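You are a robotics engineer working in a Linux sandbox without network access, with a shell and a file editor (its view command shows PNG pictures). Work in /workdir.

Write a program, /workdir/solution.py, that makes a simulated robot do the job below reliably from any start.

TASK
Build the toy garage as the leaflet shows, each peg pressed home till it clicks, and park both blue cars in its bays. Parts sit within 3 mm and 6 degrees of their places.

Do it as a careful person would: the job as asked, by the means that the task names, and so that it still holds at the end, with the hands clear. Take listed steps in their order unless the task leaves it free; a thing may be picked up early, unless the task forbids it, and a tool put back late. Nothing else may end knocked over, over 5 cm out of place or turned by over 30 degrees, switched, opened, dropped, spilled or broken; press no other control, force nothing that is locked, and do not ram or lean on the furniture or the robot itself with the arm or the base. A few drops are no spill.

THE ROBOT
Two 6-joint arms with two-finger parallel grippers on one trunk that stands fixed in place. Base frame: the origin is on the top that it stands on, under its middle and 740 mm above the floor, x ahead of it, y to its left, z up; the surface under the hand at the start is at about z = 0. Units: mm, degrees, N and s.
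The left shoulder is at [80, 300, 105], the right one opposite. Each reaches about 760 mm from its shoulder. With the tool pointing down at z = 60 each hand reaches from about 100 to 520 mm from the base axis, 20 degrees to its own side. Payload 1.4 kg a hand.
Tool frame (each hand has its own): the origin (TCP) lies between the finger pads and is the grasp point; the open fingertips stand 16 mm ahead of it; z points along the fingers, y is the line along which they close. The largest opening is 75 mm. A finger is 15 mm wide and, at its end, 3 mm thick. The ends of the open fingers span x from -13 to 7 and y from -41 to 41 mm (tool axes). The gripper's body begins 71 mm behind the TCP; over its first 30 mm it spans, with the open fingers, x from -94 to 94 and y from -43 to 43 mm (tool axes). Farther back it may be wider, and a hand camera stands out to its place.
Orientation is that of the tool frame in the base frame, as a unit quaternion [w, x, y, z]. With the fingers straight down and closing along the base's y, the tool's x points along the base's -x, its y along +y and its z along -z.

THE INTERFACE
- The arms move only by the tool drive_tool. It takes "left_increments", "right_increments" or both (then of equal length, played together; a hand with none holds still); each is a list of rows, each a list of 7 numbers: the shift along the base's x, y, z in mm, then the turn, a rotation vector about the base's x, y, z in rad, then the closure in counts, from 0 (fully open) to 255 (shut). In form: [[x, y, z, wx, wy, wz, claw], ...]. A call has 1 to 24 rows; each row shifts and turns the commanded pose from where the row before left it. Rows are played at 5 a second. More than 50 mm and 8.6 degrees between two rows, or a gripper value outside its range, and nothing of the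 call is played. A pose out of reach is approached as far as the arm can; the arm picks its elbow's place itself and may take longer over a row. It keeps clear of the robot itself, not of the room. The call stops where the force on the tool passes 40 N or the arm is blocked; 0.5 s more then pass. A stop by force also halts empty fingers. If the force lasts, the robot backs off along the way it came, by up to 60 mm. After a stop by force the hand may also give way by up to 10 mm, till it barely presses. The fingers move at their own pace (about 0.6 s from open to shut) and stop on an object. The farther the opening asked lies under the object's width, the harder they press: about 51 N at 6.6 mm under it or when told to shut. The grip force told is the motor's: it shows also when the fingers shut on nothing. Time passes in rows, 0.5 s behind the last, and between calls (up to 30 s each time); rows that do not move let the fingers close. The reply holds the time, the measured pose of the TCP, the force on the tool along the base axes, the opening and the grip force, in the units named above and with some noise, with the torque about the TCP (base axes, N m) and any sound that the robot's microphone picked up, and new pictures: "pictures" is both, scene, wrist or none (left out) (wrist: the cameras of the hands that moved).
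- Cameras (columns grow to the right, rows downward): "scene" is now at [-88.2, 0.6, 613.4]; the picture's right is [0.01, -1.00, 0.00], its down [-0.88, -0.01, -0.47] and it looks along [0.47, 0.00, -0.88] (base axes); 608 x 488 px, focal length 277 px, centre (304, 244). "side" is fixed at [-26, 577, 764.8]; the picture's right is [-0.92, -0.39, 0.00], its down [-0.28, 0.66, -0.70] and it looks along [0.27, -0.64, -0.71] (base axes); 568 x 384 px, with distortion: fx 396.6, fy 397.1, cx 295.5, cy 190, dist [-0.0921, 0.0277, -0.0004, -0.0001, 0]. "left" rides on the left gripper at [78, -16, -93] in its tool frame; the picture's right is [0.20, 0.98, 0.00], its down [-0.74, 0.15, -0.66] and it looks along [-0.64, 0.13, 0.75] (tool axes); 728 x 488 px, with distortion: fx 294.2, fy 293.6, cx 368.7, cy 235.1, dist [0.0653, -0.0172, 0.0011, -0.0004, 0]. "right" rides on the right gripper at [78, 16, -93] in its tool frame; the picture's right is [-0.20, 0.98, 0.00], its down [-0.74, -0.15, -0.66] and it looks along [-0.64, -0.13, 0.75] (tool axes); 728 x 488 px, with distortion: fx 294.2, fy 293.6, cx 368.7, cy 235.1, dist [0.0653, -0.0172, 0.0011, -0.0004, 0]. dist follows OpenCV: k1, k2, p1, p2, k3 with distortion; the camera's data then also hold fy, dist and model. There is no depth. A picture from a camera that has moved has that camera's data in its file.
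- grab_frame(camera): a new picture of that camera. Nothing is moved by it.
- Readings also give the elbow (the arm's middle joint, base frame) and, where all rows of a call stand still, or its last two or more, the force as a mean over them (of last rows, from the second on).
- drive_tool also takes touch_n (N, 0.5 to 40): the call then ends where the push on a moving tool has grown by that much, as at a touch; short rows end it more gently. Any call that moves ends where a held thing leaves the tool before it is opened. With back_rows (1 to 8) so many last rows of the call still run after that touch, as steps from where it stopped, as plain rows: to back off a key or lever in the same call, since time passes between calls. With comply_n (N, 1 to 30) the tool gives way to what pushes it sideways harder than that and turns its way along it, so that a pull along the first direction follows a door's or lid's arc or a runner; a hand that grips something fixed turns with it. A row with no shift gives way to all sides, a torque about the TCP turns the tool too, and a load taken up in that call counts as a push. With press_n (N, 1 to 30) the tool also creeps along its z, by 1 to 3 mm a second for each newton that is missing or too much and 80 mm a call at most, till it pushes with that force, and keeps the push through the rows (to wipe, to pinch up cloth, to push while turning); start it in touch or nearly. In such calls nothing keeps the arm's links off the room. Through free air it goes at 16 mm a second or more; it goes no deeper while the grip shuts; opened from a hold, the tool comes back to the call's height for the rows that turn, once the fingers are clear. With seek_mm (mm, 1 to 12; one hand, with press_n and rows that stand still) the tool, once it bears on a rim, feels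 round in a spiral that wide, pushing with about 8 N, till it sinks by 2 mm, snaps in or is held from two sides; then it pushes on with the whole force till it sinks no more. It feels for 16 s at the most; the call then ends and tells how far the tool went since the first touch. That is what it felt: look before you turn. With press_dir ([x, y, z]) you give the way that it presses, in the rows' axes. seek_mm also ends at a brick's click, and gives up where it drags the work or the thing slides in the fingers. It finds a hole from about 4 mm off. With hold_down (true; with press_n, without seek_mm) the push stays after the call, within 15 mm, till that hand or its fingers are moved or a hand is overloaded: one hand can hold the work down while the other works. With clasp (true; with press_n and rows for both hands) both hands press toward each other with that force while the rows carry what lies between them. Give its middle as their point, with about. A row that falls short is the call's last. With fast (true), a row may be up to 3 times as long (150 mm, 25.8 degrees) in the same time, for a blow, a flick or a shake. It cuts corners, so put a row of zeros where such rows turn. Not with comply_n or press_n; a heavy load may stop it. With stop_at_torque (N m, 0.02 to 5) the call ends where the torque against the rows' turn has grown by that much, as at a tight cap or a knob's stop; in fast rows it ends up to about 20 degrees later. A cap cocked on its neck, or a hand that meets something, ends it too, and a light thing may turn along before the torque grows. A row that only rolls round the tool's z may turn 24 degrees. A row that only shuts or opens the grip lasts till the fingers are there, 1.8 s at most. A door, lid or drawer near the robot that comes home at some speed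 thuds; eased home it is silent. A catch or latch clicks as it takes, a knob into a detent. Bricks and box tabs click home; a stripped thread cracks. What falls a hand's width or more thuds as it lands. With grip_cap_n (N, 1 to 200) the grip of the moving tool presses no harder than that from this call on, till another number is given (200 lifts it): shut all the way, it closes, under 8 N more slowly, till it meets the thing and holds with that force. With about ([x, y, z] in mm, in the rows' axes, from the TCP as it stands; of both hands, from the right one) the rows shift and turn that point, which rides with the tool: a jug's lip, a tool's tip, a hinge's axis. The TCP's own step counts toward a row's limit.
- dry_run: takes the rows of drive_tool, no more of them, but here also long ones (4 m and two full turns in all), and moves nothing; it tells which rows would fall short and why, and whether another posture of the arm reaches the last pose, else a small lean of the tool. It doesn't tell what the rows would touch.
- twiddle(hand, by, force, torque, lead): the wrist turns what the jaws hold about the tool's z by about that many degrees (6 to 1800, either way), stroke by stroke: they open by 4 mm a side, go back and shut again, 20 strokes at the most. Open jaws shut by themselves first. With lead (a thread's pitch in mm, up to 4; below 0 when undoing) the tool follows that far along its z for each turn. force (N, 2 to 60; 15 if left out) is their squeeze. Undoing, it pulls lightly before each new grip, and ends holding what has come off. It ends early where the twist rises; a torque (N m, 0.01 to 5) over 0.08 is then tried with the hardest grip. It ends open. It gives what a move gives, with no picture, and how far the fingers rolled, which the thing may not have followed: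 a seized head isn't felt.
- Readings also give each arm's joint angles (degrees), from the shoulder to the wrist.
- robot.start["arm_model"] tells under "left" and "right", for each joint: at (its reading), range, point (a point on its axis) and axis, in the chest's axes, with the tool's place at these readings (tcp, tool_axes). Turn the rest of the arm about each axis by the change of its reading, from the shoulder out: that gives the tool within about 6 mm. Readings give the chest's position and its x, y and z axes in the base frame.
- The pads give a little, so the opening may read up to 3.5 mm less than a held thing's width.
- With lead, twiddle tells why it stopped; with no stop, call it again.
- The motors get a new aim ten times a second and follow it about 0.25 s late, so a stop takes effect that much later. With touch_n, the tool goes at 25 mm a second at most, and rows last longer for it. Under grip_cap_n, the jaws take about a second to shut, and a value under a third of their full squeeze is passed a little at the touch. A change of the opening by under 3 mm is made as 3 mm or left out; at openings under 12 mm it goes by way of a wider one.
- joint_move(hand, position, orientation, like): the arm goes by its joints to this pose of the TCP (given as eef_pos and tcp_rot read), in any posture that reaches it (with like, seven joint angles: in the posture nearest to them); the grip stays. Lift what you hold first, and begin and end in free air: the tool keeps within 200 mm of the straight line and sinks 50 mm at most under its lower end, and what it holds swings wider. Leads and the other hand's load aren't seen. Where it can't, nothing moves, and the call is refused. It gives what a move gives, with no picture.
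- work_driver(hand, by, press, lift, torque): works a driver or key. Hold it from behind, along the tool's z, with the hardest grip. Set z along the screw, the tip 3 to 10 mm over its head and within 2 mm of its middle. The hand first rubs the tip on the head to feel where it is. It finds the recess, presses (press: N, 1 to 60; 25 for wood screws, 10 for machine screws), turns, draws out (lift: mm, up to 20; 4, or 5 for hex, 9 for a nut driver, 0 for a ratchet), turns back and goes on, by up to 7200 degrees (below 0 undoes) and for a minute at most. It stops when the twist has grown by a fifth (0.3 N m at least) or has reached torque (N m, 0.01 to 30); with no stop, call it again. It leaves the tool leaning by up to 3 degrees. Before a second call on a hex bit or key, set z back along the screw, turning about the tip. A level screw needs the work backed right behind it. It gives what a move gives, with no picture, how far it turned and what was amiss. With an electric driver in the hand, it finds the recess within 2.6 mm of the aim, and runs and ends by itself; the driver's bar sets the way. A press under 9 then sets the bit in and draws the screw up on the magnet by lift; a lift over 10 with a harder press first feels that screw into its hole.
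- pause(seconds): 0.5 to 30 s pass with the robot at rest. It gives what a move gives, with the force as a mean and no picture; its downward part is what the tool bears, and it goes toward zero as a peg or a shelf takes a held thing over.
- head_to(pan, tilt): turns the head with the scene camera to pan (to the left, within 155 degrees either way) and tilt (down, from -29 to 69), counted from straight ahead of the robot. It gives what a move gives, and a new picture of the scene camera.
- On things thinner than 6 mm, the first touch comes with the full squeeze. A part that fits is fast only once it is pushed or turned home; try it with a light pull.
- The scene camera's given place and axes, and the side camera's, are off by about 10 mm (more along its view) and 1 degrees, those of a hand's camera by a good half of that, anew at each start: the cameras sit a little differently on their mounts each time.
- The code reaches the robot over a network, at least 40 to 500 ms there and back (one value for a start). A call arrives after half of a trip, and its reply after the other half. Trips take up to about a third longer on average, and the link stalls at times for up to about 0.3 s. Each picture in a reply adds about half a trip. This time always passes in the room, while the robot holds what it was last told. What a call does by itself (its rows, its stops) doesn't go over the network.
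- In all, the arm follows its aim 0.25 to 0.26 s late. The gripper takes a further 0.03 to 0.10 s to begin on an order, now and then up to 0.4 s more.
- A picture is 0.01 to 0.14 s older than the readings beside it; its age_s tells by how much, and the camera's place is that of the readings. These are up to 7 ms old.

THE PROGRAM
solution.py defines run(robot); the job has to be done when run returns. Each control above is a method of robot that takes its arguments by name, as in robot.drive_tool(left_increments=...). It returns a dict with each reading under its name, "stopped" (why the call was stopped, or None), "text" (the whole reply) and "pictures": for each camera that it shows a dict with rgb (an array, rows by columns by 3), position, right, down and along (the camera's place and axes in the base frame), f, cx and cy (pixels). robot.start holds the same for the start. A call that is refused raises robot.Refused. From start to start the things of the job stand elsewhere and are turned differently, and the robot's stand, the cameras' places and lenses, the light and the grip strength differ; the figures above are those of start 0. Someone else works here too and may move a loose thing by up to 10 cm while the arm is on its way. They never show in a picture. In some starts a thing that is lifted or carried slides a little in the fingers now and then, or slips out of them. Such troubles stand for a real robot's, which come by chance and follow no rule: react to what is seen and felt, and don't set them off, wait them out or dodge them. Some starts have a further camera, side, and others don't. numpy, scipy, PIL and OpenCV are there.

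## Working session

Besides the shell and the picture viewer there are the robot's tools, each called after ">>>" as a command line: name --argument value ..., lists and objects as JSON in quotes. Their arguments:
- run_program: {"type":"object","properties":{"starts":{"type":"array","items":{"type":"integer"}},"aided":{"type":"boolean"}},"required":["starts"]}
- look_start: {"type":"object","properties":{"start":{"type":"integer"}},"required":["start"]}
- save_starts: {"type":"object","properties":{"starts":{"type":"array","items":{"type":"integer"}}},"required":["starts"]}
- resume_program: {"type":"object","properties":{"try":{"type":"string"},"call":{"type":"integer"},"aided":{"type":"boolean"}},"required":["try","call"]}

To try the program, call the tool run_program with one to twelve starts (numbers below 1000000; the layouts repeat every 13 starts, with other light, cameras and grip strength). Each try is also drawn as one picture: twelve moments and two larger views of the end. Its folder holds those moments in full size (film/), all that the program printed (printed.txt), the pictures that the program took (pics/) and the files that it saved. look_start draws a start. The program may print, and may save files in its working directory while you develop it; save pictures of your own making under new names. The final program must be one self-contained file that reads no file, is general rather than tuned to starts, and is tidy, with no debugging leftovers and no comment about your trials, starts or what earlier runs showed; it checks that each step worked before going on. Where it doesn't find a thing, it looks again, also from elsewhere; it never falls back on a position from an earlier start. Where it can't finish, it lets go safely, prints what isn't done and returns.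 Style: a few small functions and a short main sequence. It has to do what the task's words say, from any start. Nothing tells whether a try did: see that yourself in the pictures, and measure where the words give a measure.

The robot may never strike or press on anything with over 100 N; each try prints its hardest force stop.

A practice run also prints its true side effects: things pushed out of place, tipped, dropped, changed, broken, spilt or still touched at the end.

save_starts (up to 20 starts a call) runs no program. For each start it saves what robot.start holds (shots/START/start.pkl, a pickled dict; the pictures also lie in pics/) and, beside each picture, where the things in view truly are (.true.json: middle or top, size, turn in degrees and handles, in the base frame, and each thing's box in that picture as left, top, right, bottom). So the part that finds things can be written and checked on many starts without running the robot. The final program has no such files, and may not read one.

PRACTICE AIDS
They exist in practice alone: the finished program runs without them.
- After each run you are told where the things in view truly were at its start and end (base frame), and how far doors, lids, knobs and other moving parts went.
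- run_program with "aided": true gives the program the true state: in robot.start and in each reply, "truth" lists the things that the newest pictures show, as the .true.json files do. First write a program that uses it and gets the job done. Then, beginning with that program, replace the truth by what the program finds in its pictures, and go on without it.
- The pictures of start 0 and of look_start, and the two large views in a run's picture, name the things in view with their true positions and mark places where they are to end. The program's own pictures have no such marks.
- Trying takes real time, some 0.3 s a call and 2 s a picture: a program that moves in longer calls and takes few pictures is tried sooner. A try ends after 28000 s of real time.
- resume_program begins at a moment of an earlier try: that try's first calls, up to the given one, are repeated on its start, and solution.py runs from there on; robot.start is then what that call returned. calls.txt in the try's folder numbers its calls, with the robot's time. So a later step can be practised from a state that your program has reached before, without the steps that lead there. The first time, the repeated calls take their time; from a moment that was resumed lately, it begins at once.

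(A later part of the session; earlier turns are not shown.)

```bash
cd /workdir; ls; wc -l src/*.py
```

```text
build.py
dev
mont.py
pics
runs
shots
solution.py
src
start0
tmp
   85 src/a_geom.py
  193 src/b_parts.py
  183 src/c_arm.py
  268 src/d_view.py
  119 src/e_find.py
  144 src/f_room.py
  126 src/g_plan.py
  160 src/h_survey.py
  327 src/i_skills.py
   47 src/j_main.py
 1652 total
```

```bash
cd /workdir; cat src/a_geom.py src/b_parts.py src/c_arm.py
```

```text
"""Builds the toy garage as its leaflet shows, with two soft arms and their hand cameras."""
import copy

import cv2
import numpy as np
from scipy.spatial import ConvexHull
from scipy.spatial.transform import Rotation

X, Y, Z = 0, 1, 2
EYE = np.eye(4)


def dbg(*a): print(*a, flush=True)  #dbg
def dbg_drive(*a): pass  #dbg
def dbg_view(*a): pass  #dbg
def dbg_mark(*a): pass  #dbg
def dbg_state(*a): pass  #dbg
class Trouble(Exception):
    """A step did not work out."""


# ---------------------------------------------------------------- poses (4 x 4, mm and degrees, also in stacks)

def shift(x, y=0.0, z=0.0):
    pose = np.tile(EYE, np.broadcast(x, y, z).shape + (1, 1))
    pose[..., X, 3], pose[..., Y, 3], pose[..., Z, 3] = x, y, z
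    return pose


def turn(axis, degrees):
    angle, i, j = np.radians(degrees), (axis + 1) % 3, (axis + 2) % 3
    pose = np.tile(EYE, np.shape(angle) + (1, 1))
    pose[..., i, i] = pose[..., j, j] = np.cos(angle)
    pose[..., j, i], pose[..., i, j] = np.sin(angle), -np.sin(angle)
    return pose


def twist(six):
    """The pose given by a shift and a rotation vector."""
    six = np.asarray(six, float)
    pose = shift(six[..., 0], six[..., 1], six[..., 2])
    pose[..., :3, :3] = Rotation.from_rotvec(np.radians(six[..., 3:])).as_matrix()
    return pose


def rotvec(pose):
    return np.degrees(Rotation.from_matrix(pose[..., :3, :3]).as_rotvec())


def inv(pose):
    return np.linalg.inv(pose)


def apply(pose, points):
    points = np.asarray(points, float)
    moved = np.atleast_2d(points) @ np.swapaxes(pose[..., :3, :3], -1, -2) + pose[..., None, :3, 3]
    return moved[..., 0, :] if points.ndim == 1 else moved


def norm(vectors):
    return np.linalg.norm(vectors, axis=-1)


def unit(vectors):
    return vectors / (norm(vectors)[..., None] + 1e-12)


def adjoint(pose):
    """Maps a small twist in the axes of a pose to the same motion about the origin (turn in rad)."""
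    rot, rad = pose[:3, :3], np.radians(1)
    return np.block([[rot, np.cross(pose[:3, 3], rot.T).T * rad], [np.zeros((3, 3)), rot * rad]])


def between(start, end, shares):
    """Poses on the straight way from start to end."""
    poses = twist(np.outer(shares, np.r_[0, 0, 0, rotvec(end @ inv(start))])) @ start
    poses[:, :3, 3] = start[:3, 3] + np.outer(shares, end[:3, 3] - start[:3, 3])
    return poses


def raised(pose, height):
    return shift(0, 0, height) @ pose


def six(M): return np.r_[M[:3,3],rotvec(M)]  #dbg
# ---------------------------------------------------------------- the kit, as convex solids (origin: middle of the foot)

RED, ORANGE, YELLOW, GREEN, BLUE, LIGHT, SLATE, DARK, GREY = range(9)
SIGHTS = unit(np.array([(np.cos(2.4 * k), np.sin(2.4 * k), np.tan(np.arcsin(k / 80))) for k in range(-79, 80)]))


def block(length, width, low, high, x=0, y=0):
    return [(x + i * length / 2, y + j * width / 2, z) for i in (-1, 1) for j in (-1, 1) for z in (low, high)]


def lathe(profile, x=0, y=0):
    return [(x + r * np.cos(a), y + r * np.sin(a), z) for r, z in profile for a in np.arange(16) * np.pi / 8]


def prism(side, width, y=0):
    return [(x, y + j * width / 2, z) for x, z in side for j in (-1, 1)]


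def peg(length, width, low, high, x, y):
    return block(length, width, low, high - 2, x, y) + block(length - 2.2, width - 2.2, low, high, x, y), GREY, 0


def paint(length, width, z, x, y, colour=LIGHT):
    return block(length, width, z, z + 0.1, x, y), colour, 0


class Solids:
    """A union of convex bodies."""

    def __init__(self, bodies):
        planes = [np.unique(ConvexHull(body).equations.round(5) + 0.0, axis=0) for body in bodies]
        self.first = np.cumsum([0] + [len(p) for p in planes[:-1]])
        self.planes = np.concatenate(planes).astype(np.float32)

    def distance(self, points):
        """How far the points lie outside, or less."""
        heights = points.astype(np.float32) @ self.planes[:, :3].T + self.planes[:, 3]
        return np.maximum.reduceat(heights, self.first, axis=-1).min(-1)

    def hides(self, points, eye):
        rate = (points - eye) @ self.planes[:, :3].T
        share = -(self.planes[:, :3] @ eye + self.planes[:, 3] + 0.05) / np.where(abs(rate) < 1e-9, 1e-9, rate)
        enters = np.maximum.reduceat(np.where(rate < 0, share, -9), self.first, axis=1)
        leaves = np.minimum.reduceat(np.where(rate < 0, 9, share), self.first, axis=1)
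        return ((enters < leaves) & (enters < 0.999) & (leaves > 0)).any(1)


def edge_samples(corners, step):
    """Points along the edges of a convex body: place, direction and the two faces' normals."""
    hull, samples, walked = ConvexHull(corners), [], step / 2
    for i, neighbours in enumerate(hull.neighbors):
        for j in neighbours[neighbours > i]:
            faces = hull.equations[[i, j], :3]
            if faces[0] @ faces[1] < 0.9999:
                a, b = hull.points[np.intersect1d(hull.simplices[i], hull.simplices[j])]
                length = norm(b - a)
                for s in np.arange(walked % step, length, step):
                    if length < 4 or 0.8 < s < length - 0.8:
                        samples.append([a + (b - a) * s / length, (b - a) / length, *faces])
                walked -= length
    return np.reshape(samples, (-1, 4, 3))


class Shape:
    """One kind of part.

    bodies: (corners, colour, radius of the edges); symmetry: turns about z that leave it as it is;
    rests: directions that can point down; key: a point within its first body;
    grips: (point, closing direction, width, cost); depths: (how far beyond the TCP that point may lie, cost);
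    socket: where it takes its peg; step: spacing of the edge samples.
    """

    def __init__(self, name, bodies, key, grips=(), depths=((3, 0),), socket=(0, 0, 0), symmetry=1, rests=(), step=2.0):
        self.name, self.key, self.grips, self.depths, self.socket = name, np.array(key, float), grips, depths, socket
        self.turns = turn(Z, np.arange(symmetry) * 360 / symmetry)
        thick = [np.ptp(corners, axis=0).min() > 0.2 for corners, _, _ in bodies]
        solid = [body for body, is_thick in zip(bodies, thick) if is_thick]
        self.solids = Solids([corners for corners, _, _ in solid])
        self.corners = np.concatenate([corners for corners, _, _ in solid])
        low, high = self.corners.min(0), self.corners.max(0)
        self.size, self.centre, self.tint = high - low, (low + high) / 2, bodies[0][1]
        self.radius = norm(self.corners - self.centre).max()
        self.box = np.array(block(*self.size[:2], 0, high[Z]))
        self.rests = [self.resting(down) for down in [(0, 0, -1), *rests]]
        samples = [edge_samples(b[0], step if is_thick else 2.5 * step) for b, is_thick in zip(bodies, thick)]
        body = np.repeat(np.arange(len(bodies)), [len(s) for s in samples])
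        samples = np.concatenate(samples)
        keep = np.random.default_rng(0).permutation(np.flatnonzero(self.solids.distance(samples[:, 0]) > -0.2))
        self.points, self.along, self.face1, self.face2 = samples[keep].transpose(1, 0, 2)
        self.colour, self.bevel = (np.array([b[k] for b in bodies])[body[keep]] for k in (1, 2))
        self.painted = ~np.array(thick)[body[keep]]
        self.outward = unit(self.face1 + self.face2)
        self.seam = np.zeros(len(keep), bool)
        for corners, colour, _ in solid:
            self.seam |= (self.colour == colour) & (Solids([corners]).distance(self.points + self.outward * 0.5) < 0.1)
        self.depth = np.array([min(w for w in np.ptp(b[0], axis=0) if w > 0.2) / 2 for b in bodies])[body[keep]]
        self.middles, self.tints = np.array([np.mean(b[0], 0) for b in bodies]), np.array([b[1] for b in bodies])
        self.stakes = np.array([np.ptp(b[0], axis=0)[:2].min() for b in bodies[1:]] + [0])[np.arange(len(bodies)) - 1]
        self.outlines = np.array([self.outline(sight) for sight in SIGHTS])

    def outline(self, sight):
        """The samples at which a colour ends, seen from that direction."""
        k = np.flatnonzero((self.face1 @ sight * (self.face2 @ sight) < 0) & ~self.seam & (self.colour != GREY))[:240]
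        return np.resize(k[~self.solids.hides(self.points[k], self.centre + 1000 * sight)], 160)

    def resting(self, down):
        """The pose in which it rests on z = 0 with that direction down, its key point over the origin."""
        down = unit(np.array(down, float))
        axis = unit(np.cross(down, [0, 0, -1])) if abs(down[Z]) < 1 - 1e-6 else np.array([1, 0, 0])
        pose = twist(np.r_[0, 0, 0, axis * np.degrees(np.arccos(-down[Z]))])
        key = apply(pose, self.key)
        return shift(-key[X], -key[Y], -apply(pose, self.corners)[:, Z].min()) @ pose


BOTH = (-1, 1)
ALONG, ACROSS, UPRIGHT = np.eye(3)
TIP = (11, 0.8)
WEDGE = [(-60.3, 0), (60.3, 0), (60.3, 5.7), (-60.3, 82)]
WHEEL = [(6.5 * np.cos(a), 6.5 + 6.5 * np.sin(a)) for a in np.arange(16) * np.pi / 8]
BASE_PEGS = [*[peg(10, 10, 14, 24, x, 68 * s) for x in (-122, 0) for s in BOTH],
             peg(11, 5, 14, 23, -85, 0), peg(11, 5, 14, 23, -37, 0), peg(24, 10, 14, 23, 45.4, 0)]
DECK_PEGS = [peg(5, 11, 6, 15, -62, 0), *[peg(7, 7, 6, 15, -62, 41 * s) for s in BOTH],
             *[peg(30, 3.5, 6, 14, 0, 73 * s) for s in BOTH]]

BASE = Shape('base', [(block(280, 170, 0, 14), SLATE, 1.5), paint(123.5, 34.4, 14, -69.7, 0), *BASE_PEGS,
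                      *[paint(17.2, 3.7, 14, 29.45 * k - 120.3, 52.8 * s) for k in range(9) for s in BOTH]],
             key=(80, 0, 12), step=4)
DECK = Shape('deck', [(block(150, 164, 0, 6), GREEN, 1), (block(56, 10, 6, 21.7), LIGHT, 1), *DECK_PEGS,
                      *[(lathe([(4.7, 6), (4.7, 6.1)], 61 * i, 68 * j), GREY, 0) for i in BOTH for j in BOTH],
                      *[paint(76, 1.4, 6, 0, 34 * i + 20.4 * j) for i in BOTH for j in BOTH],
                      *[paint(1.4, 42, 6, 37.65 * j, 34 * i) for i in BOTH for j in BOTH]],
             key=(52, 0, 5), grips=[((x, 0, 15), ACROSS, 10, abs(x) / 15) for x in (-18, 0, 18)], depths=[(10, 0)], step=4)
RAMP = Shape('ramp', [(prism([*WEDGE[:2], (60.3, 1), (-60.3, 75.5)], 47.6), ORANGE, 0),
                      *[(prism(WEDGE, 3, 22.5 * s), ORANGE, 0) for s in BOTH]],
             key=(-25, 0, 25), socket=(-30, 0, 0), step=3,
             grips=[((-30, 0, 35), ACROSS, 48, 0), ((-45, 0, 55), ACROSS, 48, 0.5), ((-5, 0, 22), ACROSS, 48, 0.5),
                    *[((15, y, 16.5), unit(np.array([0.278, 0, 0.96])), 46, 1) for y in (-6, 6)]],
             rests=[(0, 1, 0), (0, -1, 0), (-1, 0, 0), (76.3, 0, 120.6)])
PILLAR = Shape('pillar', [(block(18, 18, 0, 70), RED, 1), (lathe([(3.8, 70), (3.8, 80.6), (3.1, 82)]), RED, 0)],
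               key=(0, 0, 35), grips=[((0, 0, z), way, 18, 0) for z in (20, 54) for way in (ALONG, ACROSS)],
               depths=[(3, 0), TIP], symmetry=4, rests=[(0, 1, 0)])
PUMP = Shape('pump', [(block(22.8, 15.9, 39, 45), RED, 1.8), (block(22, 15, 0, 39), LIGHT, 1.5),
                      *[(block(3, 3.9, 14, 32, 12.1 * s), DARK, 1.2) for s in BOTH],
                      *[(block(14, 0.1, 24.8, 34, 0, 7.55 * s), DARK, 0) for s in BOTH]],
             key=(0, 0, 42), depths=[(3, 0), TIP], symmetry=2,
             grips=[((0, 0, 31), ACROSS, 16, 0), ((0, 0, 11), ACROSS, 15, 0.3), ((0, 0, 41), ALONG, 23, 0.5),
                    ((0, 0, 6), ALONG, 22, 0.3), ((0, 0, 23), ALONG, 27, 1)],
             rests=[(0, 1, -0.01), (1, 0, -0.17), (0, 0, 1)], step=1.5)
LAMP = Shape('lamp', [(block(13.8, 13.8, 0, 18), DARK, 0.7), (lathe([(3.8, 18), (2.9, 52.4)]), DARK, 0),
                      (lathe([(4.1, 52.4), (7.55, 57.6), (7.55, 63.5), (3.1, 67.5)]), LIGHT, 0)],
             key=(0, 0, 9), depths=[(9, 0)], symmetry=4, rests=[(0, 1, -0.01)], step=1.5,
             grips=[((0, 0, z), way, width, cost) for z, width, cost in ((10, 14, 0), (60, 15, 3)) for way in (ALONG, ACROSS)])
SIGN = Shape('sign', [(block(4, 28, 35.2, 63), BLUE, 0.8), (block(13, 19, 0, 15.7), BLUE, 0.8),
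                      (block(3.6, 5.8, 15.7, 35.2), GREY, 0)],
             key=(0, 10, 49), depths=[(9, 0)], symmetry=2, rests=[(1, 0, 0.095), (0, 1, -0.13)], step=1.5,
             grips=[((0, 0, 9), ALONG, 13, 0), ((0, 0, 9), ACROSS, 19, 0.3), ((0, 0, 50), ALONG, 4, 1),
                    ((0, 0, 50), ACROSS, 28, 2)])
RAIL = Shape('railing', [(block(40, 9, 0, 11), YELLOW, 0.5), (block(90, 8.6, 19.2, 24), YELLOW, 0.5),
                         *[(block(6, 8.6, 11, 19.2, 14 * s), YELLOW, 0.5) for s in BOTH],
                         *[(block(6, 8.6, 0, 19.2, 42.1 * s), YELLOW, 0.5) for s in BOTH]],
             key=(0, 0, 5.5), depths=[(3, 0), (12, 0.5)], symmetry=2, rests=[(0, 1, 0), (0, 0, 1)],
             grips=[((0, 0, 14), ACROSS, 9, 0), *[((x, 0, 15), ACROSS, 9, 1) for x in (-40, 40)],
                    *[((x, 0, 12), UPRIGHT, 24, 0.5) for x in (-42, -14, 14, 42)]])
CAR = Shape('car', [(prism([(-33, 4), (33, 4), (33, 17), (-13.8, 17.4), (-33, 14)], 29.3), BLUE, 2),
                    (prism([(-11, 17), (25, 17), (13, 25), (-4, 25)], 23.8), DARK, 1),
                    (block(19, 25.2, 25, 26, 4.4), YELLOW, 0.4),
                    *[(prism([(x + 20.1 * i, z) for x, z in WHEEL], 4, 14 * j), DARK, 0.5) for i in BOTH for j in BOTH]],
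            key=(-22, 0, 11), depths=[(8, 0)], socket=None, rests=[(0, 1, 0), (0, -1, 0), (0, 0, 1)],
            grips=[((0, 0, 11), ACROSS, 30, 0), *[((x, 0, 10), ACROSS, 32, 1) for x in (-21, 21)], ((4, 0, 15), UPRIGHT, 26, 2)])


class Part:
    """A thing whose place is given in the frame of its carrier: the table (None), an arm's tool or the base."""

    def __init__(self, shape, place, carrier=None):
        self.shape, self.place, self.carrier = shape, place, carrier

    def attach(self, carrier):
        self.place, self.carrier = inv(carrier.pose) @ self.pose if carrier else self.pose, carrier

    @property
    def pose(self):
        return self.carrier.pose @ self.place if self.carrier else self.place

    @property
    def centre(self):
        return apply(self.pose, self.shape.centre)

    @property
    def lowest(self):
        return apply(self.pose, self.shape.corners)[:, Z].min()


# ---------------------------------------------------------------- the arms

JOINT_AXES = (Z, Y, Y, Y, Z, X)
LINKS = [EYE, shift(20, 0, 105), shift(0, 0, 264) @ turn(Y, -90), shift(245, 0, 60), shift(74), EYE]
FLANGE = shift(166.3, 0, -44) @ turn(Y, 90)
JOINT_LOW, JOINT_HIGH = np.array([[-145, -85, 28, -85, -84, -114], [145, 112, 170, 85, 84, 114]])
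BACKLASH = np.array([0.15, 0, 0, 0, 0, 0.1])
FRICTION = np.array([0.35, 1.0, 0.7, 0.85, 0.65, 0.65])  # how far a joint rests behind its command
STIFFNESS = np.array([80e3, 80e3, 80e3, 10e3, 10e3, 10e3])  # N mm per rad
JOINT_SETS = np.arange(64)[:, None] >> np.arange(6) & 1
CAMERA_TURN = {1: (-34.34, -27.99, 74.71), -1: (-29.5, -36.21, 96.8)}


def chain(root, q):
    """The frames of the six joints and of the tool."""
    frames = [root]
    for k, (link, axis) in enumerate(zip(LINKS, JOINT_AXES)):
        frames.append(frames[-1] @ link @ turn(axis, q[..., k]))
    return frames[1:] + [frames[-1] @ FLANGE]


def unchain(root, tool):
    """The joint angles for a pose of the tool; NaN where the arm is too short."""
    tool = inv(root) @ tool
    x, z = tool[..., :3, X], tool[..., :3, Z]
    wrist = tool[..., :3, 3] - 44 * x - 166.3 * z
    swing = np.arctan2(wrist[..., Y], wrist[..., X])
    cos, sin = np.cos(swing), np.sin(swing)
    sideways = np.arcsin(np.clip(cos * z[..., Y] - sin * z[..., X], -1, 1))
    pitch = np.arctan2(-z[..., Z], cos * z[..., X] + sin * z[..., Y])
    out, up = norm(wrist[..., :2]) - 20 - 74 * np.cos(pitch), wrist[..., Z] - 105 + 74 * np.sin(pitch)
    forearm = np.hypot(245, 60)
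    bend = (out ** 2 + up ** 2 - 264 ** 2 - forearm ** 2) / (2 * 264 * forearm)
    bend = np.arccos(np.where(abs(bend) <= 1, bend, np.nan))
    shoulder = np.arctan2(out, up) - np.arctan2(forearm * np.sin(bend), 264 + forearm * np.cos(bend))
    elbow = bend + np.arctan2(60, 245)
    across = np.stack([-sin * np.cos(pitch), cos * np.cos(pitch), 0 * pitch], -1)
    upward = np.stack([cos * np.sin(pitch), sin * np.sin(pitch), np.cos(pitch)], -1)
    roll = np.arctan2((np.cross(upward, z) * x).sum(-1), -(upward * x).sum(-1))
    return np.degrees(np.stack([swing, shoulder, elbow, pitch + np.pi / 2 - shoulder - elbow, sideways, roll], -1))


def slack_of(q):
    """Degrees left to the nearest joint limit; negative where there is no such posture."""
    return np.nan_to_num(np.minimum(q - JOINT_LOW, JOINT_HIGH - q), nan=-99).min(-1)


def jacobian(frames, point):
    """The shift of a point on the tool and the tool's turn, per degree of each joint (joints in rows)."""
    axes = np.stack([frame[..., :3, axis] for frame, axis in zip(frames, JOINT_AXES)], -2)
    levers = point[..., None, :] - np.stack([frame[..., :3, 3] for frame in frames[:6]], -2)
    return np.concatenate([np.radians(np.cross(axes, levers)), axes], -1)


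def strain(frames, point, force):
    """How far each joint's command has to lead, so that the point pushes with that force."""
    return np.degrees(np.degrees(jacobian(frames, point)[..., :3] @ force) / STIFFNESS)


class Arm:
    """One arm. Joint angles are those it reads; poses are true ones, as far as its errors are known.

    errors: the twist of its foot, the offsets of its joints and the twist of its camera about the TCP;
    drift: a further correction, which holds only near the present posture.
    """

    def __init__(self, robot, name, side):
        self.robot, self.name, self.side = robot, name, side
        self.foot = shift(60, 300 * side, 0)
        self.mount = twist([78, -16 * side, -93, *CAMERA_TURN[side]])
        self.errors, self.drift, self.sag, self.friction = np.zeros(18), EYE, np.zeros(6), FRICTION
        self.claw, self.heard, self.lagging = 0, '', None
        self.load, self.grasp, self.leeway = None, EYE, 75
        self.take(robot.start)
        self.aim = self.q

    def take(self, reply):
        """Notes the readings of a reply."""
        a, s = reply[self.name + '_joint angles'], -self.side
        pose = chain(self.foot, np.array([s * a[0], a[1], a[3], a[4], s * (90 - a[5]), s * a[6]]))[-1]
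        told = shift(*reply[self.name + '_eef_pos'])
        told[:3, :3] = Rotation.from_quat(np.roll(reply[self.name + '_tcp_rot'], -1)).as_matrix()
        told[:3, :3] = between(pose, told, [0.5])[0, :3, :3]
        self.q = unchain(self.foot, told)
        self.lagging = np.clip(self.q if self.lagging is None else self.lagging, self.q - BACKLASH, self.q + BACKLASH)
        self.gap, self.force = reply[self.name + '_gripper_width'], np.array(reply[self.name + '_ft_force'])
        self.picture = reply['pictures'].get(self.name)

    def frames(self, q):
        return chain(self.drift @ self.foot @ twist(self.errors[:6]), q + self.errors[6:12])

    def solve(self, tool):
        return unchain(self.drift @ self.foot @ twist(self.errors[:6]), tool) - self.errors[6:12]

    @property
    def pose(self):
        return self.frames(self.lagging)[-1]

    @property
    def camera(self):
        """The camera's pose in the tool's frame."""
        return twist(self.errors[12:]) @ self.mount

    def spaced(self, postures, pace):
        """The way through the postures, in steps of at most pace mm."""
        way = [postures[0]]
        for q in postures[1:]:
            poses = chain(self.foot, np.linspace(way[-1], q, 9))[-1]
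            far = norm(np.diff(poses[:, :3, 3], axis=0)).max() / pace
            turned = norm(rotvec(poses[1:] @ inv(poses[:-1]))).max() / min(7.5, pace / 4)
            way += list(np.linspace(way[-1], q, int(8 * max(far, turned)) + 2)[1:])
        return np.array(way)

    def drive(self, aims=(), still=1, **options):
        """Takes the command through these joint angles, then rests for some rows."""
        way = self.spaced([self.aim, *np.clip(np.reshape(aims, (-1, 6)), JOINT_LOW - 4, JOINT_HIGH + 4)], 45)
        poses = chain(self.foot, np.r_[way, np.tile(way[-1], (still, 1))])[-1]
        steps = np.c_[np.diff(poses[:, :3, 3], axis=0), np.radians(rotvec(poses[1:] @ inv(poses[:-1])))]
        rows = [[*map(float, step), int(self.claw)] for step in steps]
        for k in range(0, len(rows), 24):
            reply = self.robot.drive_tool(**{self.name + '_increments': rows[k:k + 24]}, **options)
            self.take(reply)
            self.heard += reply.get('heard', '')
            dbg_drive(self, rows[k:k + 24], options, reply)  #dbg
            stop = reply['stopped'] or next((key for key in reply if 'out of reach' in key), None)
            self.aim = self.q if stop else way[-1]
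            if stop:
                raise Trouble(f'the {self.name} arm was stopped: {stop}')

    def learn(self, heading):
        """Notes how far the joints that have just run this way rest behind their command."""
        if norm(self.force) < 4:
            surprise = abs(heading) * (self.aim - self.q - self.sag - heading * self.friction)
            self.sag = self.sag + 0.4 * surprise
            self.friction = np.clip(self.friction + 0.1 * heading * surprise, 0.5 * FRICTION, 2 * FRICTION)

    def follow(self, postures, pace):
        """Moves through the postures, each joint's command leading by what its friction and load take."""
        way = self.spaced([self.lagging, *postures], pace)
        heading = np.clip(np.diff(way, axis=0) / 0.05, -1, 1)
        self.drive(way[1:] + self.sag + heading * (self.friction + BACKLASH), 2)
        self.learn(heading[-1] * (abs(way[-1] - way[-3:][0]) > 0.5))

    def line(self, tool, pace=12):
        """Moves straight to a pose."""
        count = int(norm(tool[:3, 3] - self.pose[:3, 3]) / (0.9 * pace)) + 1
        way = self.solve(between(self.pose, tool, np.arange(1, count + 1) / count))
        if slack_of(way).min() < -3:
            raise Trouble(f'the {self.name} arm cannot reach so far')
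        self.follow(way, pace)

    def settle(self, tool, point, allowed, slant=(0, 0), tries=3):
        """Works off what friction has left of a move, by those joints that spoil least when they jerk.

        allowed: how far the point (given in the tool's frame) and the turn may be off, along the world's axes;
        slant: the shift along x and y that may go with each mm of height.
        """
        gauge = np.diag(1 / np.array(allowed, float))
        gauge[Z, :2] = -np.divide(slant, allowed[:2])
        for _ in range(tries):
            here = apply(self.pose, point)
            miss = np.r_[apply(tool, point) - here, rotvec(tool @ inv(self.pose))] @ gauge
            slopes = jacobian(self.frames(self.lagging), here) @ gauge * JOINT_SETS[..., None]
            steps = np.linalg.solve(slopes @ slopes.swapaxes(1, 2) + 0.02 * np.eye(6), (slopes @ miss)[..., None])[..., 0]
            left = ((miss - (steps[:, None] @ slopes)[:, 0]) ** 2).sum(1) + 0.13 ** 2 * (slopes ** 2).sum((1, 2))
            if left[0] < max(1, left.min() + 0.3):
                break
            step = steps[left.argmin()]
            heading = np.sign(step)
            step = step + (self.lagging - self.q + heading * BACKLASH) * abs(heading)
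            lead, before = self.aim - self.q - self.sag, self.q
            taut = self.q + self.sag + heading * np.maximum(self.friction, heading * lead)
            self.drive([taut, taut + step], 3)
            self.learn(heading * (heading * (self.q - before) > 0.25))

    def relax(self):
        self.drive([self.q + self.sag])

    def open(self, gap):
        self.claw = np.clip(round(255 - gap * 3.37), 0, 255)
        self.drive()
```

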